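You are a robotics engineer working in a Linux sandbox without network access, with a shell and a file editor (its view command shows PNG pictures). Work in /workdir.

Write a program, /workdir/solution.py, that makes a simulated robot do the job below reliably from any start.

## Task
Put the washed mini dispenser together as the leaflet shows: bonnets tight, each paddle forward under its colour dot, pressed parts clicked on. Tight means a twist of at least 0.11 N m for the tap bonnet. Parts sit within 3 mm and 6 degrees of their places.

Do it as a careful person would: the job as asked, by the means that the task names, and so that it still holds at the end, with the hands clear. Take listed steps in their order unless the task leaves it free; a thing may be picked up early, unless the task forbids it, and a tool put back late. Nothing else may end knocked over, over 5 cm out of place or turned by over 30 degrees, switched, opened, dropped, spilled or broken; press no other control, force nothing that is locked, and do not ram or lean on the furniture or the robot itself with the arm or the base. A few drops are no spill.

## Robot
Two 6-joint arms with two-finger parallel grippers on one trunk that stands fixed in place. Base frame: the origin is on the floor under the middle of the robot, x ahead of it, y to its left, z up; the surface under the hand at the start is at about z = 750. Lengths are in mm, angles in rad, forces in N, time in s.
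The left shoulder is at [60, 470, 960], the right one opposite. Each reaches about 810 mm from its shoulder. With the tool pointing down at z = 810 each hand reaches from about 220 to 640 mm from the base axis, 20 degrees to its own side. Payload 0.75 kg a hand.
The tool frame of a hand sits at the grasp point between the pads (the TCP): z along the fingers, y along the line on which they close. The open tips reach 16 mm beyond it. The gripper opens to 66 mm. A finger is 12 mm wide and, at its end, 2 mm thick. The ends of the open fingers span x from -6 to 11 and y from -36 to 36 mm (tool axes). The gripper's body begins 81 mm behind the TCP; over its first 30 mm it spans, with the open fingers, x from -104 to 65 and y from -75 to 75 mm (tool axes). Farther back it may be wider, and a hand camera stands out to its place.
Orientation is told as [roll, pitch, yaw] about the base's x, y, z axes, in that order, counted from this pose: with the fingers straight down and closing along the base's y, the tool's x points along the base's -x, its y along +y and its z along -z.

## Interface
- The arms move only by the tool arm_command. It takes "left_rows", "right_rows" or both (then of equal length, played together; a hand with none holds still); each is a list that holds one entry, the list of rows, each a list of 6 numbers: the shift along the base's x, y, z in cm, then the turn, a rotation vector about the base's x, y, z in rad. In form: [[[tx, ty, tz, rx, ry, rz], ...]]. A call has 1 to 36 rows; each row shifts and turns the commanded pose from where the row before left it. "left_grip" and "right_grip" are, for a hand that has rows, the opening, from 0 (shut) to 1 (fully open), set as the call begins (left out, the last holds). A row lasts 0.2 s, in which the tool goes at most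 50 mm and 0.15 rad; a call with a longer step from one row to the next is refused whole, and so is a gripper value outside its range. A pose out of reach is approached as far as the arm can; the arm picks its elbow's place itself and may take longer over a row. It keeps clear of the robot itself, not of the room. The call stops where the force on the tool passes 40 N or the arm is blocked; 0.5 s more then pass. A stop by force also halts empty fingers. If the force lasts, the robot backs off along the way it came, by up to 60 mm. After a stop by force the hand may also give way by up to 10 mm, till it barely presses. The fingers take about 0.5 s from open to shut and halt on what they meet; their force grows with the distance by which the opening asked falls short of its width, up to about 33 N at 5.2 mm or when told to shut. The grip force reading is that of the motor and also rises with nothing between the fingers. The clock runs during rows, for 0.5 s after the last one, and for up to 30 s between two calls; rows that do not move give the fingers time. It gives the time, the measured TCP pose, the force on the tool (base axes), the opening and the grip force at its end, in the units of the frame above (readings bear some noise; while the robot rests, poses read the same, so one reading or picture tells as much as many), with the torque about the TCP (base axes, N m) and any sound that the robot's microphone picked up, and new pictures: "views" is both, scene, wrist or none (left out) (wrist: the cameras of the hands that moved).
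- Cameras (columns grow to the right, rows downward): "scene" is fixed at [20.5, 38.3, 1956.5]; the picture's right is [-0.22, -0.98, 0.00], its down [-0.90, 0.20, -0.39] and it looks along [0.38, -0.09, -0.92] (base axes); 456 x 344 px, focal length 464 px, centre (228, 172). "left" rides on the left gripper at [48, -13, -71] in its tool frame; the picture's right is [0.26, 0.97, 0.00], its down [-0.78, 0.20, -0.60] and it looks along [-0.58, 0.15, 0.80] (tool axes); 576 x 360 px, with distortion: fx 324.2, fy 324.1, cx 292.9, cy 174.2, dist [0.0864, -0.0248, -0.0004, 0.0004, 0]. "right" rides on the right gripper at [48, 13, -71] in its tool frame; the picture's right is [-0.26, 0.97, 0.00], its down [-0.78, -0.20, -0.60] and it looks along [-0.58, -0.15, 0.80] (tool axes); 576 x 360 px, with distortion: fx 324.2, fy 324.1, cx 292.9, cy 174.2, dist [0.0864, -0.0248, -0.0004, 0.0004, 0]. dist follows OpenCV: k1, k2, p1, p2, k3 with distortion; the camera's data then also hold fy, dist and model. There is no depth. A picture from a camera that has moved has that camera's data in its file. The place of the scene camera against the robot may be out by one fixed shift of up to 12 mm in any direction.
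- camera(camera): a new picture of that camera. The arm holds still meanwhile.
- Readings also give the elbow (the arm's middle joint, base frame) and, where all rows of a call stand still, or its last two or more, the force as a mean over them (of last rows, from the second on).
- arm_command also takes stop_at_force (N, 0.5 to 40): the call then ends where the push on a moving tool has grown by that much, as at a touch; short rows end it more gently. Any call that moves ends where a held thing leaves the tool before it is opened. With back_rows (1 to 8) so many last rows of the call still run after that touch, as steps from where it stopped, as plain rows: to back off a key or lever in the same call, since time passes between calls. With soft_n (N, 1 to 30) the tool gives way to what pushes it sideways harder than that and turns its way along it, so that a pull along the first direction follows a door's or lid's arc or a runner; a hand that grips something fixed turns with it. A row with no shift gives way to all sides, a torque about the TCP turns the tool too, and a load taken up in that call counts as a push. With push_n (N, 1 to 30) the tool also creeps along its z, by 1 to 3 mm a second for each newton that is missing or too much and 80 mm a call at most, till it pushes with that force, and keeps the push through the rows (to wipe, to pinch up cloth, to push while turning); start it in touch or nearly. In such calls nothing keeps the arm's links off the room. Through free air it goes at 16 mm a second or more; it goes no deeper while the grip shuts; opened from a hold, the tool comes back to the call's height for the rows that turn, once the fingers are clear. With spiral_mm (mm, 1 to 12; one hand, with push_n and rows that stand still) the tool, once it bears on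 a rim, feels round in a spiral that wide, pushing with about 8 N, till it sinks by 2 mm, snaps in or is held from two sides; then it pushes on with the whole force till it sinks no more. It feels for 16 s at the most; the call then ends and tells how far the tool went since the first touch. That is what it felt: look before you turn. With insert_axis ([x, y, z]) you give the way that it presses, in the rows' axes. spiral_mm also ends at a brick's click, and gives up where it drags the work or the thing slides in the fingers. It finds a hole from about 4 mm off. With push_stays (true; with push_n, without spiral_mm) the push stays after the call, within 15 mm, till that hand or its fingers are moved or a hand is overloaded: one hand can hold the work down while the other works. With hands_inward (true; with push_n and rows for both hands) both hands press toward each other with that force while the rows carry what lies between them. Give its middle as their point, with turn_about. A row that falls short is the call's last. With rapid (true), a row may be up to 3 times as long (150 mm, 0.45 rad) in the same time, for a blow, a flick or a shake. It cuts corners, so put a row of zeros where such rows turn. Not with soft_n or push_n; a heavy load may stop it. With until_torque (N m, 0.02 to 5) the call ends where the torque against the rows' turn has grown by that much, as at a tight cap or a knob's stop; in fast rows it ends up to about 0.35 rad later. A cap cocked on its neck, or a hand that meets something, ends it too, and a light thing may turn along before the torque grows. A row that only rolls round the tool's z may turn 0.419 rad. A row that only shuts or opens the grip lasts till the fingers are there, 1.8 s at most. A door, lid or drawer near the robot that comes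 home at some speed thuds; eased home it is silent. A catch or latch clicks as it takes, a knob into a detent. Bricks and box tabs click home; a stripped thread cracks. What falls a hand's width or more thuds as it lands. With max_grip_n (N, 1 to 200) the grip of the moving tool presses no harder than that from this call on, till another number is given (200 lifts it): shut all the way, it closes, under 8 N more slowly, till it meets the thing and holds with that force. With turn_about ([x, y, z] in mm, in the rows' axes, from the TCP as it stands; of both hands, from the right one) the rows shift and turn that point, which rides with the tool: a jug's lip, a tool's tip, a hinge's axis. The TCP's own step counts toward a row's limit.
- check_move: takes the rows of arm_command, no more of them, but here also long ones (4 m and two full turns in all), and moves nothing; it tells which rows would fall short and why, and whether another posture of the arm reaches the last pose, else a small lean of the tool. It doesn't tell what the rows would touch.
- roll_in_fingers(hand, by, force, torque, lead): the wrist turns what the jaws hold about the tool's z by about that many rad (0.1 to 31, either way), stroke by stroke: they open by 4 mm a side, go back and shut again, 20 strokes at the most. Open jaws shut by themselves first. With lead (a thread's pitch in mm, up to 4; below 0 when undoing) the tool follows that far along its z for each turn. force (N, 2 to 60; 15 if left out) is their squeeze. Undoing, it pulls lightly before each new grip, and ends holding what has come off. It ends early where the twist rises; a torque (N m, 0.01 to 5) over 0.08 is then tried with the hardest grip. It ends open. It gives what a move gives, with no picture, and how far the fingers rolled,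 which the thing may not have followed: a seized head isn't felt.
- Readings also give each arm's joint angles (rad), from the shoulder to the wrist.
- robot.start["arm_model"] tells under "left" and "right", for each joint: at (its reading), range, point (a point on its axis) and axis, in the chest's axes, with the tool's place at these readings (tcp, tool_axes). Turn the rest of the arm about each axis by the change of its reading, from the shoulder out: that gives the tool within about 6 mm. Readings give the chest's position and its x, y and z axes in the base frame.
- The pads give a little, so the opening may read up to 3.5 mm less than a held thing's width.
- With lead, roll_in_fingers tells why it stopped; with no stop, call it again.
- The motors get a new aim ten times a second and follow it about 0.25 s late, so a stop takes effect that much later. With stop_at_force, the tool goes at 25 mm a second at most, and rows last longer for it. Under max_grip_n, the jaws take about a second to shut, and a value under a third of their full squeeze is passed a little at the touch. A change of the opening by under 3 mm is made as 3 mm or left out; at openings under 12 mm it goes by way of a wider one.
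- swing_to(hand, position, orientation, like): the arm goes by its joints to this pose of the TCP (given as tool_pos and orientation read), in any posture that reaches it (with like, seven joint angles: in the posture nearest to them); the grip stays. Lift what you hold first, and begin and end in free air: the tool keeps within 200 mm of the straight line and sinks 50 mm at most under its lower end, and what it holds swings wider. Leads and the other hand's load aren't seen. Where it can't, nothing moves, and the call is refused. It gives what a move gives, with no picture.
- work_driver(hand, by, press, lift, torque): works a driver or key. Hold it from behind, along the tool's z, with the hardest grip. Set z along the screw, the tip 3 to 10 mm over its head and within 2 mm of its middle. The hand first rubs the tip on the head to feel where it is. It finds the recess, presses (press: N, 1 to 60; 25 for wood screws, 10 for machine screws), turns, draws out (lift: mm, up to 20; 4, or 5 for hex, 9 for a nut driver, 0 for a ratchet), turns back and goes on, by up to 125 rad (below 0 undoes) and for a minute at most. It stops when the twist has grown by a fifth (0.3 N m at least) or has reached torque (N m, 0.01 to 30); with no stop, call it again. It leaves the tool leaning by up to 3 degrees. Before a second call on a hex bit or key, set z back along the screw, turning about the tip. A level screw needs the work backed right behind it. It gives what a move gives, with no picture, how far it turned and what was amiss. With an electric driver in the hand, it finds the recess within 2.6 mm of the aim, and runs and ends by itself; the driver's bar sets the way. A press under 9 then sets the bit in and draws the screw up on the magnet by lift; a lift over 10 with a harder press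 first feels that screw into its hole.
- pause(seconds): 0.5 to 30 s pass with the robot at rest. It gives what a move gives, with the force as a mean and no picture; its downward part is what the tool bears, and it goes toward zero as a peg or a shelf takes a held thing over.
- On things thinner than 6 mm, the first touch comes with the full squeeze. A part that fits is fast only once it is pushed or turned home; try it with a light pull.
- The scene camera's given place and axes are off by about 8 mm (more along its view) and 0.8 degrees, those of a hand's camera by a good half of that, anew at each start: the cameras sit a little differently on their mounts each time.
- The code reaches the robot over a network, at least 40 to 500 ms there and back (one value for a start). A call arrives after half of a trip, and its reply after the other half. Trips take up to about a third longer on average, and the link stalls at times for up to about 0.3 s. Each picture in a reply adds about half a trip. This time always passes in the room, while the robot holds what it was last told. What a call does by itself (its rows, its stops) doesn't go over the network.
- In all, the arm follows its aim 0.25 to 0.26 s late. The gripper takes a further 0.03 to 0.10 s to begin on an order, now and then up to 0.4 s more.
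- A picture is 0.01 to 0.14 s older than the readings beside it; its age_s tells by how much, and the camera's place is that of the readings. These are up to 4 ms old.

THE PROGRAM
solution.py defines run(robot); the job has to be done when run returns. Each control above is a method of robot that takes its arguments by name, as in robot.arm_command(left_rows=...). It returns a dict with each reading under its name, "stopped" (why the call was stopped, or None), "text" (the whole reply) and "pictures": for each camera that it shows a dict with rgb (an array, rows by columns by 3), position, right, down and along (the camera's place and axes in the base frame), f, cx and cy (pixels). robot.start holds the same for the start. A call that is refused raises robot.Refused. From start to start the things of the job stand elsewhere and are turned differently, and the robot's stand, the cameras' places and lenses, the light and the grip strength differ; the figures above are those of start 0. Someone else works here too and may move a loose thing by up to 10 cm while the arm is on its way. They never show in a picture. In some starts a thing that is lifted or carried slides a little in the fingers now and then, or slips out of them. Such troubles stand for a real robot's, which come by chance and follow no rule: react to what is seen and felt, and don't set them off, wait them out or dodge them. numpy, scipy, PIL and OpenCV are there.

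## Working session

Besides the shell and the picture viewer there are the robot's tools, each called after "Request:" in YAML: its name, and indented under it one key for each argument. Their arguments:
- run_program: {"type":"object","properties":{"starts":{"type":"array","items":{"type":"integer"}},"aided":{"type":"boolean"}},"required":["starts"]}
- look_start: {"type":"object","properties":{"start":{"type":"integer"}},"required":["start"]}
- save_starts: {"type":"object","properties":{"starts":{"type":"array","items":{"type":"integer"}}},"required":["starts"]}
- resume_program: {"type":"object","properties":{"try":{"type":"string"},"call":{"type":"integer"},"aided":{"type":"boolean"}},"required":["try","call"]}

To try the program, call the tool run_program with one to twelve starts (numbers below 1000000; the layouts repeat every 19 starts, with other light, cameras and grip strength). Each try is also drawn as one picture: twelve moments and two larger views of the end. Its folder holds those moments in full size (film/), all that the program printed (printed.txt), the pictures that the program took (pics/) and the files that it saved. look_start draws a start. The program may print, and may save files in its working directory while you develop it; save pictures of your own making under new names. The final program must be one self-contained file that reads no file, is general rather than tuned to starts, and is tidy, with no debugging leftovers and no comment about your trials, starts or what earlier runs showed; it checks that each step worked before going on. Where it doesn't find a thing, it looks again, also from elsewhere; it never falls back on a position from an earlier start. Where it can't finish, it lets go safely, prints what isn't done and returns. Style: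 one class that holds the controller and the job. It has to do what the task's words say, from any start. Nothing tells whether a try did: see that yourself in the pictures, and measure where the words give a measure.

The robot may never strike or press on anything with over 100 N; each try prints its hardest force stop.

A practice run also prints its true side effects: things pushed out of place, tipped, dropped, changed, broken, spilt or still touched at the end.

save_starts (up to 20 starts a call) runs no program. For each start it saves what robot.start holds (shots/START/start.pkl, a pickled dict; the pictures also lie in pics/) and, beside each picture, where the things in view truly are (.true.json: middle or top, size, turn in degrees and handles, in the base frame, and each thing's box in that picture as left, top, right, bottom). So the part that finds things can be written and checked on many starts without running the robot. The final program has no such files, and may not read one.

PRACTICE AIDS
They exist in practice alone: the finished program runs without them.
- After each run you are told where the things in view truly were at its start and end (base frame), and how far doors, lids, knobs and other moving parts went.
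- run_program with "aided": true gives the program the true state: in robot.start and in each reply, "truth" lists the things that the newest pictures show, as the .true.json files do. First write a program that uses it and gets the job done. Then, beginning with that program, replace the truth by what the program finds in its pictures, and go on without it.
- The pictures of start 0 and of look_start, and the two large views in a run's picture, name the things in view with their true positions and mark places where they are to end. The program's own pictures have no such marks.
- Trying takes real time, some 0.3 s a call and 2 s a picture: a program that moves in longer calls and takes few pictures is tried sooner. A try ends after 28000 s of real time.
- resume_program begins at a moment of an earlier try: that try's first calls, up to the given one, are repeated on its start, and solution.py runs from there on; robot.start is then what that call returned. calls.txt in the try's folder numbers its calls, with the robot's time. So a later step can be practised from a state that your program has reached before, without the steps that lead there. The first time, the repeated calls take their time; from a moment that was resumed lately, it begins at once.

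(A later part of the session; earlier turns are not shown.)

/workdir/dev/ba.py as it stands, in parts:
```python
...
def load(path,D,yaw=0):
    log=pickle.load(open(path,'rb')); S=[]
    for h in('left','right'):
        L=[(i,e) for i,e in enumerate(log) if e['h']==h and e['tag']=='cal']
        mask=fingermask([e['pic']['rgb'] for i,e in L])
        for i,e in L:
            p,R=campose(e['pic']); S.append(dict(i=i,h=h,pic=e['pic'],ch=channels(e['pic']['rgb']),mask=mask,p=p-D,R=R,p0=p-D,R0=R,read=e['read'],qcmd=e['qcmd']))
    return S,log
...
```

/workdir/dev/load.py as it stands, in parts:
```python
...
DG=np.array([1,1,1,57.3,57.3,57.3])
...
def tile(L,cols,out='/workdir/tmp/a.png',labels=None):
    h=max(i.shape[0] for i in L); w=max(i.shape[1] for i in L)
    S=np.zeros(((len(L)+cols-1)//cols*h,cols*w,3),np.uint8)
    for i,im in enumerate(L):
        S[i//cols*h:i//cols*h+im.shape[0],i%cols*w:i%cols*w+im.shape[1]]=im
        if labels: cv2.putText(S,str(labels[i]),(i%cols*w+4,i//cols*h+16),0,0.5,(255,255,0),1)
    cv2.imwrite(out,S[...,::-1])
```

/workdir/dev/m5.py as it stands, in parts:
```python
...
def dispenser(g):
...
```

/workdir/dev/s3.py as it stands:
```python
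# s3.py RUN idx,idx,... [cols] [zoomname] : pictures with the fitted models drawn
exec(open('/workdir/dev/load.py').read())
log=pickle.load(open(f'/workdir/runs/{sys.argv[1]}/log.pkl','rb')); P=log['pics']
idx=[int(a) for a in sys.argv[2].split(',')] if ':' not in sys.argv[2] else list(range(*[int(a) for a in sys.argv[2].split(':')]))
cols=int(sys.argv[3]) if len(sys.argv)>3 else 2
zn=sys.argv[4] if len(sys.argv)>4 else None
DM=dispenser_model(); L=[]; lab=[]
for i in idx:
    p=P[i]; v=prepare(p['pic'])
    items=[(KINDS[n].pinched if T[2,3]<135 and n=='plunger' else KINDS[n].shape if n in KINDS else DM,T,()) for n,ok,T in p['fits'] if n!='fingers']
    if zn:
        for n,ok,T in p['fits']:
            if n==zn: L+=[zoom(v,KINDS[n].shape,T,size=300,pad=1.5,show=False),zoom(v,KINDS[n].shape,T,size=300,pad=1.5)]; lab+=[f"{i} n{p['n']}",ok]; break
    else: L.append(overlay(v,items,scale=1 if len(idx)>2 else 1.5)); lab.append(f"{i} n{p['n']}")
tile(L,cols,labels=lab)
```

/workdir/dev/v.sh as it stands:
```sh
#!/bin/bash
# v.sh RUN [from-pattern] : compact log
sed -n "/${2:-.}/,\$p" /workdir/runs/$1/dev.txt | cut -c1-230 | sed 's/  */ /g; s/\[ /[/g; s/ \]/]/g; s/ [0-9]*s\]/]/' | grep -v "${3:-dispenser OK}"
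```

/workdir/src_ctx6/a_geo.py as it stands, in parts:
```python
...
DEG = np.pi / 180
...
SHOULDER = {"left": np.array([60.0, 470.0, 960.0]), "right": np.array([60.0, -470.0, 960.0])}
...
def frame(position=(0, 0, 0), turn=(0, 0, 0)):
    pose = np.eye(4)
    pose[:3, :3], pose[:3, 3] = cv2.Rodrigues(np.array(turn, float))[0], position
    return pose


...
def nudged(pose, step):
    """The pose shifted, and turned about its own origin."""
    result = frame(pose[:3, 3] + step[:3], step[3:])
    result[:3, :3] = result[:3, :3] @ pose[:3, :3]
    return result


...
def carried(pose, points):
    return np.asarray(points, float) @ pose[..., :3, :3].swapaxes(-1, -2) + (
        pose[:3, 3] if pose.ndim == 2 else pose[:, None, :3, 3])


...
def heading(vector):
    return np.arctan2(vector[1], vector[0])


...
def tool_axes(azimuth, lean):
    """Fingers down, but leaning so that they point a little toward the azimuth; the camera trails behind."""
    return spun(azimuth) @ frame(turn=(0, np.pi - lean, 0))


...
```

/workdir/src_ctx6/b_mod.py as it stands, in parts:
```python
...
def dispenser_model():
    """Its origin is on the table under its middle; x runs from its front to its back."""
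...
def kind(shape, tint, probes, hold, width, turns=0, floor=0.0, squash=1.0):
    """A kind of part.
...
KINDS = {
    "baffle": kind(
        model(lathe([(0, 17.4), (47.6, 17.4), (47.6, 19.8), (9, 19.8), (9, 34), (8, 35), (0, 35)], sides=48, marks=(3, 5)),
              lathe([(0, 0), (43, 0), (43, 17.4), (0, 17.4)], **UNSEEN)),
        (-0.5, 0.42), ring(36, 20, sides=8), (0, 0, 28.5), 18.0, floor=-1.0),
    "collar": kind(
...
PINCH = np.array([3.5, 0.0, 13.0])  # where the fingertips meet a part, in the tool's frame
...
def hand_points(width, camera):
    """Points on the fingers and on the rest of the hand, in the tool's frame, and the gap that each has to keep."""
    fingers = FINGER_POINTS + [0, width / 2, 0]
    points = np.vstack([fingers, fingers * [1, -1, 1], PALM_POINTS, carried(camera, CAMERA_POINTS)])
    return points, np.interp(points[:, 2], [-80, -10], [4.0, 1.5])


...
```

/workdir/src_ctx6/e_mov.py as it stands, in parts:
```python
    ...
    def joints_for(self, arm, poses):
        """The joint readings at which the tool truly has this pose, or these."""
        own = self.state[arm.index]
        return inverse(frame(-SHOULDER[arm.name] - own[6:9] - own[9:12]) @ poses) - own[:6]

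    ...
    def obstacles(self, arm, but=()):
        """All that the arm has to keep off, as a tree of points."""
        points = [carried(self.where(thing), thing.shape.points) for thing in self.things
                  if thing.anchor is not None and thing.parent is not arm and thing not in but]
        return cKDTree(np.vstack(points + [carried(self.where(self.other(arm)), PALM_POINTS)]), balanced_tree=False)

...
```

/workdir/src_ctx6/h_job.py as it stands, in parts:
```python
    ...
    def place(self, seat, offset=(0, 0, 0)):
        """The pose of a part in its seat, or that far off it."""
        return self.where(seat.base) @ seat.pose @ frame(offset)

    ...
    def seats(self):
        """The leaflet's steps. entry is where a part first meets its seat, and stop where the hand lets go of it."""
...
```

```bash
cd /workdir && dev/v.sh 021_start3 "STEP 0" "dispenser OK\|route\|spin merit" | head -150 | cut -c1-200
```

```text
[35] STEP 0 baffle
[35] plan right baffle None
[35] plan left baffle lean 0 here 4.0 there 3.9 q [-1.17 0.84 1.16 0. 1.17 -0.07]
[35] plan right baffle None
[37] pic 18 left baffle OK share 0.84 n 229 surprise 1.8 step [-0.92 -0.7 0.86 0.18 0.05 -0.02]
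[41] at grasp [0.62 -0.49 0.59 -0.04 -0.13 -0.15]
[42] width 16.7 33.1
[44] pic 19 left baffle OK share 0.82 n 201 surprise 1.2 step [0.11 0.44 0.9 0.03 0.25 0.3]
[46] set F [-0.3 3.1 3.] w 16.5 q3 1.21 lag [-1. 20. 2. 2. -4. 2.] part [-0.34 0.18 3.61 -0.36 0.18 0.37] Tz 0.04 <[264.0, -19.0, 772.0] yaw 95.0 tilt 2 z [752.0, 792.0]> 
[47] set F [-1.5 7.4 6.9] w 16.5 q3 1.21 lag [0. 32. -0. -0. -1. -0.] part [-0.13 -0.52 -0.63 -0.52 0.13 0.34] Tz -0.03 <[264.0, -20.0, 769.0] yaw 95.0 tilt 2 z [750.0, 788.0]> 
[51] pic 20 left baffle OK share 0.88 n 233 surprise 1.3 step [-0.29 -3.03 1.92 0.81 0.06 0.07]
[52] plan right baffle lean 25 here 2.3 there 0.7 q [0.82 0.83 0.7 -0.07 1.2 0.11]
[54] pic 21 right baffle NO share 0.52 n 225 surprise 2.0 step [-1.75 1.44 0.6 0.03 0.02 -0.11]
[56] pic 22 right baffle OK share 0.89 n 204 surprise 2.0 step [-0.1 -1.77 2.59 1.06 0.27 0.21]
[56] plan right baffle lean 25 here 2.2 there 0.7 q [0.82 0.83 0.7 -0.07 1.2 0.11]
[58] pic 23 right baffle OK share 0.81 n 227 surprise 3.5 step [0.96 -2.65 0.16 -0.05 0.41 0.74]
[58] pic 23 right plunger OK share 0.99 n 96 surprise 1.4 step [0.41 0.46 0.73 0.07 -0.16 -0.49]
[61] at grasp [0.46 0.18 -0.41 0.12 0.21 0.41]
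[62] width 16.2 33.2
[64] pic 24 right baffle OK share 0.88 n 180 surprise 1.3 step [0.01 -0.71 0.66 -0.75 0.25 0.01]
[66] pic 25 right baffle OK share 0.86 n 183 surprise 1.8 step [-0. -0.12 0.18 0.33 -0.24 -0.39]
[66] seen F [-11.1 -10.1 -3.3] w 16.5 q3 0.69 lag [-1. 21. -5. -2. 5. -2.] part [-0.91 -0.21 37.16 -0.88 -0.94 -0.1] Tz 0.0 <[505.0, -7.0, 956.0] yaw 144.0 tilt 1 z [938.0, 975.0]> 
[69] pic 26 right baffle OK share 0.75 n 182 surprise 0.7 step [-0. -0.1 0.15 -0.22 -0.03 0.11]
[69] seen F [-9.7 -9.5 -2.5] w 16.5 q3 0.72 lag [-0. 19. 0. 0. -6. -0.] part [-0.07 -0.57 17.64 -0.36 -0.54 0.12] Tz -0.01 <[506.0, -7.0, 937.0] yaw 144.0 tilt 1 z [919.0, 955.0]> 
[69] settled F [-9.7 -9.5 -2.5] w 16.5 q3 0.72 lag [-0. 19. 0. 0. -6. -0.] part [-0.07 -0.57 17.64 -0.36 -0.54 0.12] Tz -0.01 <[506.0, -7.0, 937.0] yaw 144.0 tilt 1 z [919.0, 955.0]> 
[70] lower 8 0 F [-7.1 -5.9 -0.9] w 16.5 q3 0.73 lag [0. 24. -4. -2. 5. 0.] part [0.2 0.55 9.25 -0.11 -0.39 0.12] Tz -0.03 <[506.0, -6.0, 928.0] yaw 144.0 tilt 1 z [910.0, 946.0]> 
[74] pic 27 right baffle OK share 0.94 n 204 surprise 3.4 step [-0.52 -7.65 5.7 1.65 -0.12 0.19]
[74] let go [0.89 1.15 -0.4 1.41 0.89 0.13] <[506.0, -5.0, 919.0] yaw 144.0 tilt 0 z [902.0, 937.0]>
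[74] tool merit 2.408505578806097 [0.81 0.84 0.68 -0.02 1.21 -0.01] 25.000000000000004
[77] press 6 [0.36 0.76 2.11] F [-5.2 -5.2 10.] w 0.0 q3 0.69 lag [0. 34. 25. -2. -10. 0.] Tz 0.05 
[78] press 13 [0.22 0.63 2.25] F [-1.5 -1.5 18.1] w 0.0 q3 0.68 lag [0. 59. 24. 0. 7. 0.] Tz 0.03 
[79] >> heard: snap
[79] press 18 [0.16 0.59 0.53] F [4.6 5. 26.4] w 0.0 q3 0.67 lag [0. 70. 30. 0. 10. 0.] Tz 0.0 
[82] pic 28 right baffle OK share 0.91 n 190 surprise 0.7 step [-0.5 -1.25 0.62 -0.09 0.03 0.04]
[82] misfit baffle [1.08 0.89 -1.83 1.38 0.79 0.13] <[506.0, -6.0, 918.0] yaw 144.0 tilt 0 z [900.0, 935.0]> <[466.0, -3.0, 870.0] yaw -94.0 tilt 0 z [750.0, 989.0]>
[82] CHECKPOINT done 0 baffle 82
[82] STEP 1 collar
[82] plan right collar None
[82] plan left collar lean 0 here 3.6 there 3.9 q [-1.17 0.86 1.17 0. 1.14 -0.08]
[82] plan right collar None
[85] pic 29 left collar OK share 0.89 n 272 surprise 1.1 step [-0.79 -0.23 0.26 -0.08 -0.01 -0.04]
[89] at grasp [0.69 0.23 0. -0.09 -0.36 0.01]
[90] width 18.9 33.2
[92] pic 30 left collar NO share 0.69 n 115 surprise 0.6 step [-0.04 -0.3 0.37 -0.14 0.23 0.04]
[92] pic 30 left collar OK share 0.70 n 115 surprise 0.3 step [-0.03 -0.3 0.39 -0.16 0.21 0.08]
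[94] set F [-1.7 3.7 2.9] w 18.9 q3 1.15 lag [0. 20. -0. -1. -1. 2.] part [-0.33 0.49 2.69 0.2 0.35 0.28] Tz -0.05 <[263.0, -18.0, 778.0] yaw -124.0 tilt 1 z [752.0, 804.0]> 
[95] set F [-5.4 13.3 6.1] w 18.9 q3 1.15 lag [0. 32. 1. 0. 0. 0.] part [0.4 -1.17 -0.33 -0.22 0.17 0.29] Tz 0.02 <[264.0, -19.0, 774.0] yaw -124.0 tilt 1 z [749.0, 800.0]> 
[99] pic 31 left collar OK share 0.78 n 265 surprise 0.3 step [0.28 -0.05 0.3 -0.41 0.14 0.11]
[100] plan right collar lean 25 here 2.3 there 0.1 q [0.82 0.84 0.63 -0.07 1.27 0.1]
[102] pic 32 right collar OK share 0.88 n 224 surprise 1.7 step [1.02 0.85 0.17 -0.36 0.06 0.01]
[105] at grasp [0.37 0.71 0.72 0.3 -0.36 0.47]
[106] width 18.9 32.7
[108] pic 33 right collar OK share 0.71 n 190 surprise 1.0 step [0.19 0.03 0.86 -0.11 -0.13 0.18]
[110] pic 34 right dispenser NO None
[110] pic 34 right collar OK share 0.76 n 191 surprise 0.7 step [-0.07 -0.18 -0.03 -0.07 0.05 0.03]
[110] seen F [-13.6 -13.8 -4.8] w 18.9 q3 0.59 lag [0. 17. -5. -1. -0. -1.] part [-0.81 -0.83 33.14 -1.04 -1.33 -0.06] Tz 0.01 <[505.0, -7.0, 996.0] yaw 152.0 tilt 2 z [970.0, 1022.0]> 
[113] pic 35 right dispenser NO None
[113] pic 35 right collar OK share 0.74 n 189 surprise 0.3 step [-0.01 -0.01 -0.03 0.04 0.06 0.]
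[113] seen F [-10.7 -11.5 -5.5] w 18.9 q3 0.64 lag [0. 16. -1. -0. -6. -0.] part [-0.49 -0.5 13.59 -0.37 -0.59 -0.03] Tz 0.01 <[505.0, -6.0, 976.0] yaw 152.0 tilt 1 z [951.0, 1001.0]> 
[114] settled F [9.8 10.5 4.] w 18.9 q3 0.66 lag [-0. 4. -7. 2. 7. 0.] part [0.59 0.09 8.16 -0.56 -0.65 -0.06] Tz 0.0 <[506.0, -6.0, 971.0] yaw 152.0 tilt 1 z [946.0, 996.0]> 
[115] lower 8 0 F [1.5 2.5 5.2] w 18.9 q3 0.66 lag [0. 28. -7. 0. 7. 0.] part [0.66 0.17 1.54 -0.3 -0.34 -0.06] Tz -0.1 <[506.0, -6.0, 964.0] yaw 151.0 tilt 0 z [940.0, 988.0]> 
[116] lower 8 0.0 F [0.2 1.2 6.5] w 18.9 q3 0.67 lag [0. 25. -2. 0. 0. 1.] part [0.44 -0.12 0.76 -0.25 -0.24 -0.01] Tz -0.03 <[507.0, -6.0, 964.0] yaw 151.0 tilt 0 z [940.0, 988.0]> 
[117] lower 3 6 F [-3.6 -3.2 7.6] w 18.9 q3 0.67 lag [-0. 42. 5. -0. 13. -0.] part [1.32 0.92 1.7 -0.54 -0.59 -0.01] Tz 0.03 <[507.0, -5.0, 964.0] yaw 151.0 tilt 0 z [940.0, 988.0]> 
[118] lower 3 13 F [-1.2 0.6 17.6] w 18.9 q3 0.67 lag [-0. 60. 17. -0. 15. 4.] part [1.08 0.58 1.52 -0.55 -0.44 -0.16] Tz 0.0 <[507.0, -5.0, 964.0] yaw 151.0 tilt 0 z [940.0, 988.0]> 
[119] lower 3 18 F [-2.6 -2. 19.6] w 18.9 q3 0.68 lag [-0. 79. 10. -0. 30. 2.] part [1.23 0.73 0.78 -0.73 -0.59 -0.07] Tz 0.03 <[507.0, -5.0, 964.0] yaw 151.0 tilt 0 z [940.0, 988.0]> 
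[120] lower 3 22 F [11.2 13. 32.4] w 18.9 q3 0.69 lag [0. 85. 19. -0. 29. 5.] part [1.04 0.42 -1.19 -0.79 -0.47 -0.17] Tz 0.06 <[507.0, -5.0, 964.0] yaw 151.0 tilt 0 z [940.0, 988.0]> 
[121] lower 3 26 F [-1.6 -1. 25.9] w 18.9 q3 0.70 lag [-0. 94. 25. -1. 29. 3.] part [0.92 0.22 -4.06 -0.77 -0.34 -0.02] Tz -0.01 <[507.0, -5.0, 964.0] yaw 151.0 tilt 0 z [940.0, 988.0]> 
[122] >> stopped in row 3 (right hand): the force on the tool passed its limit at 40 N (the readings are from after the stop); the commanded pose is now the measured one
[122] lower 3 30 F [6. 7. 4.] w 18.9 q3 0.70 lag [0. 0. 0. 0. 0. 0.] part [1.28 0.64 -4.08 -0.92 -0.51 -0.02] Tz -0.03 <[507.0, -5.0, 964.0] yaw 151.0 tilt 0 z [940.0, 988.0]> 
[126] pic 36 right dispenser NO None
[126] pic 36 right collar OK share 0.80 n 199 surprise 1.7 step [-0.14 4.54 -2.43 -0.1 -0. -0.06]
[126] let go [1.39 0.03 0.84 -0.12 -0.02 -0.02] <[507.0, -6.0, 964.0] yaw 151.0 tilt 0 z [940.0, 988.0]>
[126] tool merit 4.732786035686088 [0.81 0.61 1. -0.02 0.9 -0.01] 38.00000000000001
[129] press 6 [-1.37 -1.42 -18.77] F [-6.1 -5.1 -0.8] w 0.0 q3 1.03 lag [-0. 18. -6. -1. 10. -0.] Tz 0.02 
[130] press 13 [-0.93 -0.48 -24.04] F [-2.6 -2. 17.4] w 0.0 q3 1.04 lag [0. 50. 13. -2. 9. 0.] Tz -0.02 
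[131] press 18 [-1.2 -0.06 -23.22] F [-0.7 -2.3 26.8] w 0.0 q3 1.04 lag [0. 73. 23. -3. 10. 1.] Tz -0.01 
[132] press 22 [-0.89 -0.44 -23.81] F [-4.8 -4.2 29.2] w 0.0 q3 1.04 lag [-0. 82. 29. -3. 13. -1.] Tz 0.01 
[133] press 26 [-0.75 -0.3 -23.76] F [4.4 3.9 39.4] w 0.0 q3 1.05 lag [-0. 95. 32. 0. 21. 0.] Tz -0.03 
[134] >> stopped in row 7 (right hand): the force on the tool passed its limit at 44 N (the readings are from after the stop); the commanded pose is now the measured one
[134] press 30 [-0.48 -0.49 -23.54] F [0.8 0.8 0.4] w 0.0 q3 1.05 lag [0. 0. 0. 0. 0. 0.] Tz 0.03 
[137] pic 37 right dispenser NO None
[137] pic 37 right collar OK share 0.82 n 162 surprise 1.0 step [0.71 0.37 0.57 -0.01 0.03 0.02]
[137] plan right collar lean 28 here 0.4 there 1.2 q [0.83 0.77 0.77 -0.08 1.14 0.11]
[139] pic 38 right collar OK share 0.85 n 246 surprise 2.0 step [0.35 1.16 0.01 -0.05 0. -0.02]
[141] at grasp [0.29 0.57 -1.3 0.24 0.16 0.07]
[142] width 18.9 32.4
[144] pic 39 right collar OK share 0.74 n 190 surprise 1.4 step [-0.16 -1.11 0.36 -0.05 -0.51 0.24]
[146] pic 40 right dispenser NO None
[146] pic 40 right collar OK share 0.77 n 190 surprise 0.3 step [-0.02 -0.07 -0.02 0.05 -0.02 -0.]
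[146] seen F [-12.2 -12.6 -5.9] w 18.9 q3 0.73 lag [3. 25. -15. -5. 6. 6.] part [-0.8 -1.12 36.87 -1.36 -1.76 0.07] Tz 0.02 <[505.0, -7.0, 1000.0] yaw 151.0 tilt 2 z [972.0, 1027.0]> 
[149] pic 41 right dispenser NO None
[149] pic 41 right collar OK share 0.83 n 190 surprise 0.2 step [0.01 -0. 0.02 -0. 0.01 0.01]
[149] seen F [3.1 3.1 2.2] w 18.9 q3 0.71 lag [0. 19. -2. -1. -4. -1.] part [-1.14 -0.77 15.59 0.07 0.16 0.02] Tz -0.03 <[505.0, -6.0, 979.0] yaw 151.0 tilt 0 z [954.0, 1003.0]> 
[150] settled F [-1. -0.1 -0.9] w 18.9 q3 0.71 lag [0. 9. 1. 1. -2. 0.] part [-0.04 0.22 16.28 -0.23 -0.11 0.02] Tz 0.0 <[507.0, -5.0, 979.0] yaw 151.0 tilt 0 z [955.0, 1003.0]> 
[151] lower 8 0 F [-4.2 -3.1 0.7] w 18.9 q3 0.71 lag [0. 23. -7. -3. 2. 0.] part [-1.15 -0.09 5.96 0.53 0.53 0.03] Tz -0.02 <[506.0, -6.0, 969.0] yaw 151.0 tilt 1 z [943.0, 995.0]> 
[152] lower 8 0.0 F [-11.1 -12.6 -3.1] w 18.9 q3 0.72 lag [0. 26. -2. -3. -1. 1.] part [-0.45 0.06 1.13 0.56 0.8 0.07] Tz -0.01 <[506.0, -6.0, 964.0] yaw 151.0 tilt 0 z [940.0, 988.0]> 
[153] lower 3 6 F [-1.2 -2.4 7.3] w 18.9 q3 0.72 lag [-0. 43. 3. -0. 15. 0.] part [0.45 1.13 1.5 0.27 0.44 0.07] Tz 0.05 <[507.0, -5.0, 964.0] yaw 151.0 tilt 0 z [940.0, 988.0]> 
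[154] lower 3 13 F [3.4 3.7 16.9] w 18.9 q3 0.73 lag [0. 62. 12. -0. 17. 0.] part [0.13 0.76 1.02 0.31 0.49 0.07] Tz 0.01 <[507.0, -5.0, 964.0] yaw 151.0 tilt 0 z [940.0, 988.0]> 
[155] lower 3 18 F [10.2 10.5 27.8] w 18.9 q3 0.73 lag [0. 74. 22. -0. 18. 0.] part [0.04 0.64 0.98 0.31 0.49 0.07] Tz 0.0 <[507.0, -5.0, 964.0] yaw 151.0 tilt 0 z [940.0, 988.0]> 
[156] lower 3 22 F [-8.5 -7.3 19.1] w 18.9 q3 0.73 lag [2. 84. 27. -2. 16. 2.] part [0.74 0.1 0.39 0.35 0.45 0.07] Tz 0.08 <[507.0, -5.0, 964.0] yaw 151.0 tilt 0 z [940.0, 988.0]> 
[157] lower 3 26 F [5.1 5.5 27.5] w 18.9 q3 0.74 lag [-0. 94. 27. -2. 27. 4.] part [0.26 0.12 -1.89 0.43 0.53 -0.08] Tz 0.05 <[507.0, -5.0, 964.0] yaw 151.0 tilt 0 z [940.0, 988.0]> 
[158] lower 3 30 F [8.9 10. 30.7] w 18.9 q3 0.74 lag [2. 105. 31. -3. 23. 3.] part [0.33 -0.87 -4.65 0.65 0.64 -0.04] Tz 0.04 <[507.0, -5.0, 964.0] yaw 151.0 tilt 0 z [940.0, 988.0]> 
[162] pic 42 right dispenser NO None
[162] pic 42 right collar OK share 0.80 n 205 surprise 1.9 step [0.4 5.31 -2.05 -0.15 -0.01 -0.09]
[162] let go [0.57 -0.49 0.99 -0.17 -0.03 0.18] <[507.0, -6.0, 964.0] yaw 151.0 tilt 0 z [940.0, 988.0]>
[162] tool merit 4.709964890657044 [0.81 0.61 1. -0.02 0.9 -0.01] 38.00000000000001
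[165] press 6 [-0.99 -0.52 -14.57] F [-7.9 -8.4 -0.7] w 0.0 q3 1.00 lag [0. 20. 4. -2. -1. 0.] Tz -0.02 
[166] press 13 [0.41 -0.66 -23.8] F [4.6 5.1 16.7] w 0.0 q3 1.00 lag [2. 46. 11. -1. 15. -2.] Tz 0.0 
[167] press 18 [-0.05 -0.68 -23.78] F [1. 0.2 23.7] w 0.0 q3 1.01 lag [0. 74. 19. 3. 20. 2.] Tz -0.03 
[168] press 22 [-0.12 0.21 -23.48] F [-1.9 -1.7 28.4] w 0.0 q3 1.02 lag [0. 84. 26. -4. 21. -0.] Tz 0.01 
[169] press 26 [-0.05 0.27 -22.96] F [5.7 5.7 34.5] w 0.0 q3 1.02 lag [0. 95. 34. -0. 25. -0.] Tz 0.0 
[170] press 30 [0.72 -0.79 -23.68] F [4.3 3.7 37.] w 0.0 q3 1.02 lag [2. 104. 40. -0. 26. -0.] Tz 0.0 
[173] pic 43 right dispenser NO None
[173] pic 43 right collar OK share 0.81 n 138 surprise 1.1 step [0.94 0.08 0.32 0.07 0.04 0.12]
[173] plan right collar lean 28 here 0.4 there 1.2 q [0.83 0.77 0.77 -0.08 1.14 0.11]
[175] pic 44 right collar OK share 0.83 n 234 surprise 1.5 step [-0.46 -0.37 0.51 0.08 -0.08 -0.1]
[177] at grasp [0.79 -0.27 -0.11 -0.04 -0.34 0.27]
[178] width 18.9 33.3
[180] pic 45 right collar OK share 0.74 n 185 surprise 1.6 step [0.29 1.39 0.01 -0.35 -0.59 0.32]
[182] pic 46 right dispenser NO None
[182] pic 46 right collar OK share 0.75 n 183 surprise 0.2 step [-0.01 -0.03 -0.03 0.04 0.05 -0.02]
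[182] seen F [-13.5 -12.2 -6.3] w 18.9 q3 0.73 lag [-2. 23. -10. -2. 4. -1.] part [-0.82 -0.33 38.35 -1.41 -1.96 0.1] Tz 0.0 <[505.0, -7.0, 1001.0] yaw 151.0 tilt 2 z [974.0, 1028.0]> 
[185] pic 47 right dispenser NO None
[185] pic 47 right collar OK share 0.75 n 183 surprise 0.2 step [0. 0.01 0.05 -0.02 -0.02 0.01]
[185] seen F [-9.5 -9.3 -2.9] w 18.9 q3 0.73 lag [2. 19. 1. -2. -4. -0.] part [-1.1 -0.55 16.29 0.16 -0.46 -0.02] Tz 0.0 <[506.0, -7.0, 978.0] yaw 151.0 tilt 0 z [954.0, 1003.0]> 
[186] settled F [-5.5 -4.7 -2.9] w 18.9 q3 0.73 lag [1. 8. 2. -0. -5. 0.] part [-0.1 -0.38 16.62 0.05 -0.59 -0.08] Tz 0.0 <[506.0, -6.0, 979.0] yaw 151.0 tilt 1 z [954.0, 1004.0]> 
[187] lower 8 0 F [-3.1 -1. 1.3] w 18.9 q3 0.73 lag [0. 26. -5. -1. 4. -7.] part [-0.41 -0.32 9.21 0.61 -0.3 -0.07] Tz -0.01 <[507.0, -6.0, 972.0] yaw 151.0 tilt 1 z [947.0, 997.0]> 
[188] lower 8 0.0 F [-1.4 -2.2 2.4] w 18.9 q3 0.73 lag [2. 22. 5. 0. -3. 0.] part [1.47 -0.11 2.4 0.83 -0.04 0.17] Tz -0.01 <[508.0, -6.0, 965.0] yaw 150.0 tilt 1 z [940.0, 990.0]> 
[189] lower 8 0.0 F [-1.8 -2.2 2.9] w 18.9 q3 0.73 lag [0. 26. -2. 6. 8. -2.] part [1.48 -0.08 1.8 0.87 -0.08 0.07] Tz 0.01 <[508.0, -6.0, 965.0] yaw 150.0 tilt 1 z [940.0, 990.0]> 
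[190] lower 8 2.5 F [-0.9 -1.1 5.8] w 18.9 q3 0.72 lag [0. 28. 10. 4. -1. 4.] part [0.79 -0.28 1.12 1.1 0.18 -0.07] Tz 0.08 <[508.0, -6.0, 964.0] yaw 150.0 tilt 0 z [940.0, 988.0]> 
[191] lower 3 6 F [-5.6 -5.8 6.2] w 18.9 q3 0.72 lag [0. 41. 6. 5. 9. -0.] part [1.22 0.21 0.8 0.98 0.05 -0.08] Tz -0.1 <[508.0, -6.0, 964.0] yaw 150.0 tilt 0 z [940.0, 988.0]> 
[192] lower 3 13 F [-6. -6.2 11.2] w 18.9 q3 0.72 lag [2. 58. 23. -1. 10. 3.] part [1.48 0.11 2.06 1.14 -0.09 -0.01] Tz 0.13 <[508.0, -6.0, 964.0] yaw 150.0 tilt 0 z [940.0, 988.0]> 
[193] lower 3 18 F [1.6 1.4 21.5] w 18.9 q3 0.72 lag [2. 73. 24. 2. 16. 2.] part [1.87 -0.8 0.59 1.33 0.05 -0.01] Tz 0.09 <[508.0, -6.0, 964.0] yaw 150.0 tilt 0 z [940.0, 988.0]> 
[194] lower 3 22 F [-5.1 -5.8 19.6] w 18.9 q3 0.72 lag [6. 83. 30. -1. 20. -0.] part [1.99 -0.66 0.98 1.3 0. -0.01] Tz 0.01 <[508.0, -6.0, 964.0] yaw 150.0 tilt 0 z [940.0, 988.0]> 
[195] lower 3 26 F [-5.3 -7.6 21.4] w 18.9 q3 0.72 lag [4. 94. 33. 0. 22. 2.] part [1.22 -0.26 0.57 1.21 0.16 -0.17] Tz 0.0 <[508.0, -6.0, 964.0] yaw 150.0 tilt 0 z [940.0, 988.0]> 
[196] lower 3 30 F [4.5 4.8 28.3] w 18.9 q3 0.72 lag [-0. 105. 33. 4. 29. 1.] part [1.03 -0.5 -1.41 1.26 0.26 -0.12] Tz 0.08 <[508.0, -6.0, 964.0] yaw 150.0 tilt 0 z [940.0, 988.0]> 
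[200] pic 48 right dispenser NO None
[200] pic 48 right collar OK share 0.84 n 201 surprise 0.3 step [0.14 0.89 -0.3 -0.18 0.02 -0.06]
[200] let go [1.15 0.56 1.72 -0.18 -0.07 0.13] <[508.0, -5.0, 964.0] yaw 150.0 tilt 0 z [940.0, 988.0]>
[200] tool merit 4.705750221857262 [0.81 0.61 0.99 -0.02 0.9 -0.01] 38.00000000000001
[203] press 6 [-0.59 -0.18 -13.04] F [-0.4 -0.4 2.] w 0.0 q3 0.99 lag [-0. 22. 3. -2. 7. -3.] Tz -0.02 
[204] press 13 [-1.26 -0.65 -23.59] F [-10.9 -11.5 8.7] w 0.0 q3 0.99 lag [0. 44. 15. -1. 2. 1.] Tz -0.04 
[205] press 18 [-1. -0.38 -24.64] F [-1.9 -1.7 24.4] w 0.0 q3 0.99 lag [-0. 69. 25. -5. 7. -0.] Tz -0.02 
[206] press 22 [-0.91 -0.29 -23.83] F [0.2 0.3 32.8] w 0.0 q3 0.99 lag [-0. 84. 29. -5. 13. -0.] Tz -0.03 
[207] press 26 [-0.82 -0.43 -24.43] F [-0.1 -0.2 34.7] w 0.0 q3 1.00 lag [-0. 93. 34. -4. 16. -0.] Tz -0.03 
[208] >> stopped in row 5 (right hand): the force on the tool passed its limit at 40 N (the readings are from after the stop); the commanded pose is now the measured one
[208] press 30 [-1.28 0.46 -23.19] F [1.6 1.8 2.1] w 0.0 q3 1.00 lag [0. 0. 0. 0. 0. 0.] Tz 0.0 
[211] pic 49 right dispenser NO None
[211] pic 49 right collar OK share 0.81 n 162 surprise 0.6 step [0.52 -0.05 0.19 -0.06 0.04 -0.02]
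[211] plan right collar lean 28 here 0.3 there 1.2 q [0.83 0.77 0.77 -0.08 1.14 0.11]
```

```bash
cd /workdir && dev/v.sh 021_start6 "surveyed" "route\|spin merit" | head -75 | cut -c1-220
```

```text
[35] CHECKPOINT surveyed 35
[35] beyond 67.19453172038982
[35] tool merit 5.7914816376114295 [0.69 0.61 1.18 0.05 0.95 0.04] 21.0
[37] pic 18 right dispenser OK share 0.93 n 227 surprise 2.7 step [0.33 -1.48 -1.77 0.27 -0.09 0.06]
[40] shift [-62.42 -27.93 0.84 -0.07 -0.37 0.46] <[542.0, -71.0, 870.0] yaw -92.0 tilt 0 z [750.0, 989.0]> F [20.9 10.7 0.5] w 25.1 q3 1.56 lag [20. -16. 17. 6. 14. 16.] Tz 0.17 
[45] pic 19 right dispenser OK share 0.99 n 176 surprise 2.3 step [-4.18 -1.22 0.55 0.06 -1.45 1.51]
[47] pic 20 right dispenser OK share 1.00 n 140 surprise 2.2 step [-0.99 1.08 0.12 -0.01 -0.16 0.13]
[49] pic 21 right dispenser OK share 1.00 n 128 surprise 0.8 step [0.15 -0.21 -0.16 -0.04 -0. 0.06]
[49] CHECKPOINT near 49
[49] STEP 0 baffle
[49] plan right baffle None
[49] plan left baffle lean 21 here 2.7 there 2.7 q [-1.02 0.69 1.5 0.41 0.77 -1.26]
[49] plan right baffle None
[52] pic 22 left baffle OK share 0.82 n 230 surprise 1.8 step [1.26 -1.36 -0.69 0.21 -0.03 -0.11]
[56] at grasp [0.64 0.86 1.67 0.56 -0.16 -0.15]
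[57] width 16.5 32.9
[59] pic 23 left baffle OK share 0.81 n 200 surprise 0.3 step [-0.04 -0.04 0.02 -0.46 0.26 -0.39]
[61] set F [-3. 4.4 2.5] w 16.5 q3 1.51 lag [5. 20. -2. 0. -5. 0.] part [-1.64 0.98 3.33 0.12 0.24 0.3] Tz 0.03 <[390.0, 60.0, 776.0] yaw -60.0 tilt 1 z [757.0, 794.0]> 
[62] set F [0.1 -1.7 4.7] w 16.5 q3 1.51 lag [5. 21. 2. -6. -4. 7.] part [-0.72 0.66 -4.83 0.01 0.27 0.28] Tz 0.12 <[390.0, 59.0, 768.0] yaw -60.0 tilt 1 z [750.0, 786.0]> 
[66] pic 24 left baffle OK share 0.84 n 245 surprise 0.4 step [-0.4 -0.47 -0.23 -0.55 -0.24 -0.28]
[67] plan right baffle None
[67] plan left baffle lean 0 here 3.6 there 3.6 q [-0.89 0.8 1.23 -0.03 1.07 -0.6]
[67] plan right baffle lean 21 here 3.3 there 3.2 q [1.03 0.92 1.05 -0.08 0.79 0.37]
[69] pic 25 left baffle OK share 0.84 n 240 surprise 0.7 step [-0.38 -0.03 -0.41 0.04 -0.06 -0.06]
[73] at grasp [0.54 0.59 0.97 0.11 0.05 0.03]
[74] width 16.5 33.0
[76] pic 26 left baffle OK share 0.74 n 219 surprise 1.6 step [-0.5 0.85 -0.07 2.39 -0.75 -0.72]
[78] set F [0.8 -1. 1.9] w 16.5 q3 1.30 lag [0. 28. -3. 0. 4. 0.] part [0.45 -1.38 6.53 -0.58 -0.38 0.2] Tz -0.06 <[389.0, 58.0, 777.0] yaw -126.0 tilt 2 z [757.0, 797.0]> 
[79] set F [-0.6 0.8 5.2] w 16.5 q3 1.30 lag [0. 26. -2. -0. -0. -0.] part [-1.11 0.62 -3.86 -0.09 0.01 0.19] Tz -0.02 <[388.0, 59.0, 768.0] yaw -126.0 tilt 1 z [750.0, 787.0]> 
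[83] pic 27 left baffle OK share 0.86 n 243 surprise 1.0 step [-0.08 -1.92 0.86 0.15 0.79 0.65]
[84] plan right baffle None
[84] plan left baffle lean 0 here 3.6 there 3.6 q [-0.89 0.8 1.23 -0.03 1.07 -0.6]
[84] plan right baffle lean 21 here 3.7 there 3.2 q [1.03 0.92 1.05 -0.08 0.79 0.37]
[86] pic 28 left baffle OK share 0.85 n 240 surprise 1.6 step [-0.5 0.09 -0.71 -0.04 -0.32 -0.23]
[90] at grasp [-0.41 -0.16 1.42 0.06 0.33 0.1]
[91] width 16.5 33.0
[93] pic 29 left baffle OK share 0.87 n 218 surprise 0.8 step [-0.17 -0.51 0.15 0.09 -0.15 -0.5]
[95] set F [-0.8 0.9 2.3] w 16.5 q3 1.22 lag [0. 22. -1. 4. -1. 0.] part [-0.88 -0.27 3.68 -0.02 0.07 -0.28] Tz 0.0 <[390.0, 59.0, 776.0] yaw -126.0 tilt 1 z [758.0, 795.0]> 
[96] set F [-6.1 7.1 4.] w 16.5 q3 1.23 lag [2. 28. -7. -2. 4. 2.] part [-1.29 1.05 -4.52 0.3 -0.15 -0.45] Tz 0.0 <[390.0, 60.0, 768.0] yaw -126.0 tilt 1 z [750.0, 786.0]> 
[100] pic 30 left baffle OK share 0.82 n 250 surprise 0.8 step [0.11 0.84 0.67 -0.84 -0.3 -0.22]
[101] plan right baffle None
[101] plan left baffle lean 0 here 3.6 there 3.6 q [-0.89 0.8 1.23 -0.03 1.07 -0.6]
[101] plan right baffle lean 21 here 3.6 there 3.2 q [1.03 0.92 1.04 -0.08 0.79 0.37]
[103] pic 31 left baffle OK share 0.82 n 240 surprise 1.1 step [-0.62 -0.11 -0.46 -0.01 -0.06 -0.05]
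[106] at grasp [-0.53 0.6 -0.27 0.15 0.77 0.32]
[107] width 16.5 33.0
[109] pic 32 left baffle OK share 0.71 n 217 surprise 0.9 step [-0.07 0.05 -0.17 2.19 -0.33 -0.61]
[111] set F [-0.5 1.4 2.8] w 16.5 q3 1.29 lag [0. 20. -1. 2. -0. 3.] part [-0.29 0.36 3.17 0.09 -0.31 0.16] Tz -0.03 <[389.0, 59.0, 774.0] yaw 175.0 tilt 2 z [755.0, 794.0]> 
[112] set F [-1.1 3.3 7.3] w 16.5 q3 1.29 lag [0. 26. 2. -0. -3. -0.] part [-0.19 0.19 -3.02 0.13 -0.27 0.15] Tz -0.04 <[389.0, 59.0, 768.0] yaw 175.0 tilt 1 z [749.0, 787.0]> 
[116] pic 33 left baffle OK share 0.84 n 243 surprise 0.7 step [-0.18 -0.59 0.69 0.26 0.93 0.74]
[117] plan right baffle None
[117] plan left baffle lean 0 here 3.6 there 3.6 q [-0.89 0.8 1.23 -0.03 1.07 -0.6]
[117] plan right baffle lean 21 here 3.7 there 3.2 q [1.03 0.92 1.05 -0.08 0.79 0.37]
[119] pic 34 left baffle OK share 0.84 n 241 surprise 2.1 step [0.04 -1.22 0.3 0. -0.32 -0.23]
[123] at grasp [0.22 -0.38 0.47 -0.29 0.63 0.28]
[124] width 16.5 33.0
[126] pic 35 left baffle OK share 0.76 n 219 surprise 1.8 step [-0.32 0.69 -0.8 2.54 -0.78 -0.56]
[128] set F [-1. 3.1 3.5] w 16.5 q3 1.30 lag [0. 19. -2. 0. -2. 0.] part [-1.37 0.92 2.4 0.07 0.02 0.04] Tz -0.01 <[389.0, 60.0, 775.0] yaw 115.0 tilt 2 z [755.0, 794.0]> 
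[129] set F [-3. 4.8 4.5] w 16.5 q3 1.31 lag [1. 28. -1. -2. 6. -0.] part [0.21 -1.32 -2.4 -0.42 -0.48 -0.08] Tz 0.0 <[389.0, 58.0, 768.0] yaw 115.0 tilt 1 z [749.0, 787.0]> 
[133] pic 36 left baffle OK share 0.88 n 245 surprise 1.6 step [-1.34 -2.77 0.44 0.43 0.81 0.67]
[134] plan right baffle None
[134] plan left baffle lean 0 here 3.6 there 3.6 q [-0.89 0.8 1.24 -0.03 1.07 -0.6]
[134] plan right baffle lean 21 here 3.7 there 3.2 q [1.03 0.92 1.05 -0.08 0.79 0.37]
[136] pic 37 left baffle OK share 0.83 n 241 surprise 2.1 step [-0.95 0.46 -0.64 -0.07 -0.41 -0.3]
[140] at grasp [-0.06 0.39 1.04 0.05 0.29 -0.01]
[141] width 16.5 33.4
[143] pic 38 left baffle OK share 0.70 n 216 surprise 1.5 step [-0.24 -0.39 -0.54 2.22 -1.08 -0.82]
[145] set F [-0.8 1. 2.] w 16.5 q3 1.25 lag [0. 22. 0. 5. -3. 0.] part [-0.99 -0.33 4.26 -0.04 -0.09 0.07] Tz 0.05 <[388.0, 59.0, 775.0] yaw 114.0 tilt 2 z [756.0, 794.0]> 
[146] set F [-6.1 7. 6.5] w 16.5 q3 1.26 lag [0. 27. -2. 5. 1. -0.] part [-1.23 -0.12 -3.57 -0. -0.04 0.04] Tz -0.05 <[388.0, 59.0, 768.0] yaw 114.0 tilt 2 z [750.0, 787.0]> 
[150] pic 39 left baffle OK share 0.82 n 249 surprise 0.8 step [-1.25 -0.53 0. -0.37 -0.08 -0.09]
[151] plan right baffle None
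[151] plan left baffle lean 0 here 3.6 there 3.6 q [-0.89 0.8 1.24 -0.03 1.07 -0.6]
[151] plan right baffle lean 21 here 3.7 there 3.2 q [1.03 0.92 1.05 -0.08 0.79 0.37]
[153] pic 40 left baffle OK share 0.85 n 240 surprise 1.1 step [0.19 -0.74 0.06 0.17 0.01 0.]
[157] at grasp [1.03 0.44 1.23 -0.25 0.16 0.12]
```

```bash
cd /workdir && cat > dev/cp.py <<'E'
exec(open('/workdir/dev/load.py').read())
class Loader(pickle.Unpickler):
    def find_class(s,m,n): return Record if n=='SimpleNamespace' else super().find_class(m,n)
class Off(Assembler):
    def log(s,*a): print(*a)
    def state_of(s,*a): pass
def load_cp(name):
    j=Off.__new__(Off); vars(j).update(Loader(open('/workdir/runs/'+name+'.pkl','rb')).load())
    for p in j.parts: p.kind = KINDS[p.name]; p.shape = p.kind.pinched if p.parent in (j.left, j.right) else p.kind.shape
    j.dispenser.shape = dispenser_model()
    return j
E
cat > dev/d4.py <<'E'
exec(open('/workdir/dev/cp.py').read())
for name in ('021_start6/cp_49','021_start3/cp_35','021_start0/cp_31'):
    j=load_cp(name); R=j.right; S=j.seats(); part=j.parts[0]; tree=j.obstacles(R,but=[part]); print(name, j.state[R.index][:6]/DEG, j.state[R.index][6:9], j.state[R.camera.index]*DG)
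    goal=j.place(S[0],S[0].stop); az=heading(goal[:3,3]-SHOULDER['right'])
    for lean in (15,21,23,25,27,28):
        tool=frame(goal[:3,3]+part.kind.hold)@tool_axes(az,lean*DEG)@frame(-PINCH); q=j.joints_for(R,tool)
        pts,gaps=hand_points(25,nudged(R.camera.anchor,j.state[R.camera.index])); d=tree.query(carried(tool,pts))[0]-gaps
        print(lean,q,d.min(),pts[d.argmin()])
E
python3 dev/d4.py
```

```text
021_start6/cp_49 [ 0.97 -0.31  0.05 -2.9   2.   -1.99] [ 0.24 -1.51 -2.48] [-4.98 -8.08  7.61  0.06  0.52 -0.59]
15 [0.64 1.08 0.2  0.05 1.57 0.04] 11.356627263945509 [ 52.33  -1.38 -58.93]
21 [0.64 1.01 0.33 0.05 1.4  0.04] 4.444516440416878 [ 52.33  -1.38 -58.93]
23 [0.64 0.91 0.54 0.05 1.26 0.04] 1.8861123091797607 [ 52.33  -1.38 -58.93]
25 [0.64 0.85 0.66 0.05 1.16 0.04] -0.7347883382061182 [ 52.33  -1.38 -58.93]
27 [0.64 0.81 0.75 0.05 1.08 0.04] -1.8966623011863912 [ 52.33  -1.38 -58.93]
28 [0.64 0.79 0.8  0.05 1.04 0.04] -2.2113490561545257 [ 55.07   0.02 -63.03]
021_start3/cp_35 [ 0.03 -0.39  0.3   1.28 -1.37  0.44] [ 0.13 -0.84 -1.85] [-1.68  4.61  0.99  0.   -0.28  0.32]
15 [ 0.81  1.08  0.19 -0.02  1.63 -0.01] 12.089591626516244 [ 18.55 -39.15 -41.4 ]
21 [ 0.81  0.95  0.45 -0.02  1.4  -0.01] 8.130170744615771 [ 18.55 -39.15 -41.4 ]
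23 [ 0.81  0.88  0.6  -0.02  1.29 -0.01] 6.793996832108766 [ 54.54  10.86 -65.87]
25 [ 0.81  0.83  0.71 -0.02  1.2  -0.01] 4.059322169204442 [ 54.54  10.86 -65.87]
27 [ 0.81  0.78  0.8  -0.02  1.12 -0.01] 1.1312389931615656 [ 54.54  10.86 -65.87]
28 [ 0.81  0.77  0.84 -0.02  1.08 -0.01] -0.20833387154487237 [ 54.54  10.86 -65.87]
021_start0/cp_31 [ 0.37 -0.36 -0.14 -2.64 -1.12 -2.22] [-0.57 -6.37 -3.98] [ 2.38  0.    2.92  0.05 -0.42  0.18]
15 [0.65 0.85 0.62 0.04 1.44 0.05] 12.159475707684194 [ 18.55 -39.15 -41.4 ]
21 [0.65 0.72 0.89 0.04 1.2  0.05] 6.644903632031004 [ 58.01   6.06 -63.76]
23 [0.65 0.68 0.96 0.04 1.13 0.05] 3.558581389335422 [ 58.01   6.06 -63.76]
25 [0.65 0.65 1.02 0.04 1.06 0.05] 0.7133369936504286 [ 58.01   6.06 -63.76]
27 [0.65 0.62 1.08 0.04 0.99 0.05] -0.9209954353315775 [ 58.01   6.06 -63.76]
28 [0.65 0.61 1.11 0.04 0.96 0.05] -1.1943773748386346 [ 58.01   6.06 -63.76]
```

```bash
cd /workdir && python3 dev/s3.py 021_start0 34,35,36,32 2 && python3 -c "
import cv2; a=cv2.imread('tmp/a.png'); cv2.imwrite('tmp/a.png',cv2.resize(a,None,fx=1.5,fy=1.5,interpolation=cv2.INTER_CUBIC))"
```

```text
(no output)
```

View /workdir/tmp/a.png

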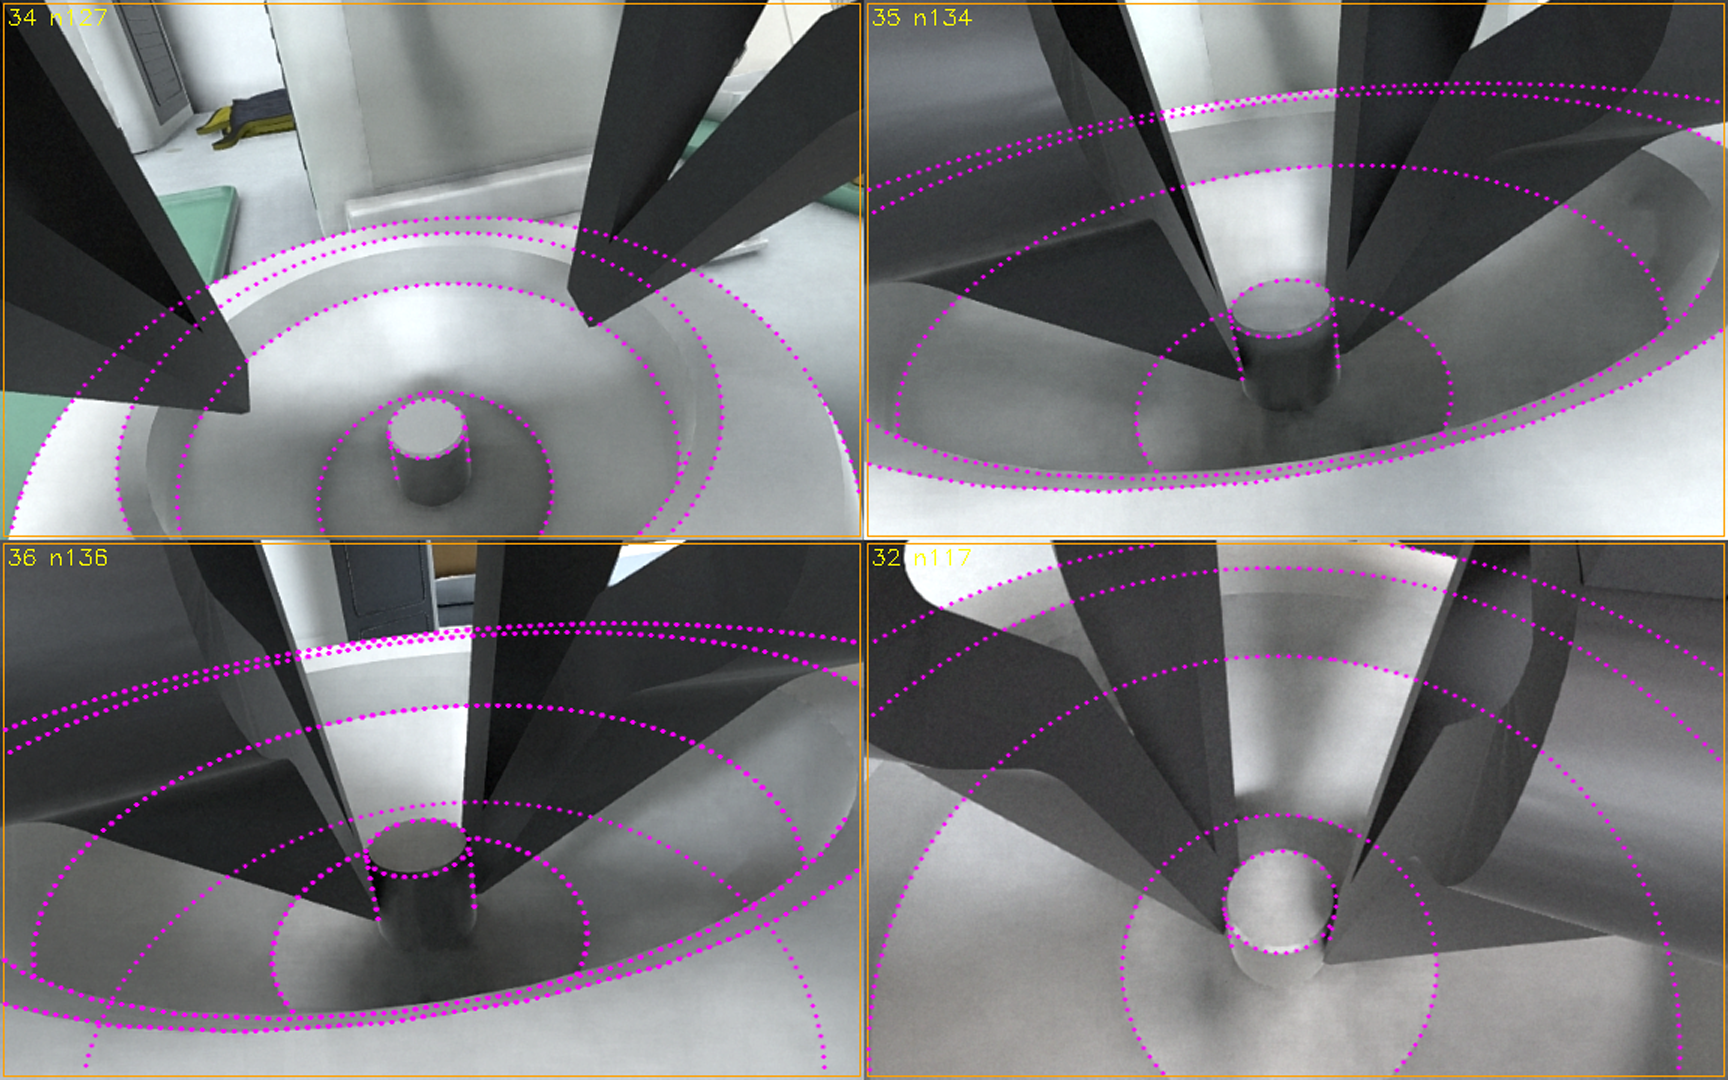

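```bash
cd /workdir && ls tmp | head -50; ls runs/004_start0/pics runs/003_start0/pics | head -60
```

```text
a.png
all.py
b.png
c.png
cp_0.pkl
d15.txt
d6.txt
dev.txt
dry0.txt
dry15.txt
dry6.txt
sc0.png
sc1.png
runs/003_start0/pics:
000_left.json
000_left.png
000_right.json
000_right.png
000_scene.json
000_scene.png
003_right.json
003_right.png
006_right.json
006_right.png
008_right.json
008_right.png
010_right.json
010_right.png
012_right.json
012_right.png
015_right.json
015_right.png
017_right.json
017_right.png
019_right.json
019_right.png
022_right.json
022_right.png
024_right.json
024_right.png

runs/004_start0/pics:
000_left.json
000_left.png
000_right.json
000_right.png
000_scene.json
000_scene.png
005_right.json
005_right.png
007_right.json
007_right.png
009_right.json
009_right.png
012_right.json
012_right.png
014_right.json
014_right.png
018_right.json
018_right.png
020_right.json
020_right.png
022_right.json
022_right.png
026_right.json
026_right.png
028_right.json
028_right.png
032_right.json
032_right.png
034_right.json
034_right.png
037_right.json
```

```bash
cd /workdir && python3 - <<'E'
exec(open('/workdir/dev/load.py').read())
fs=sorted(glob.glob('runs/003_start0/pics/0*_right.png'))+sorted(glob.glob('runs/004_start0/pics/0*_right.png'))
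L=[cv2.resize(cv2.imread(f)[::-1,::-1,::-1],None,fx=.4,fy=.4,interpolation=cv2.INTER_AREA) for f in fs]
tile(L,7,labels=[f[7]+f[-14:-10] for f in fs])
E
```

```text
(no output)
```

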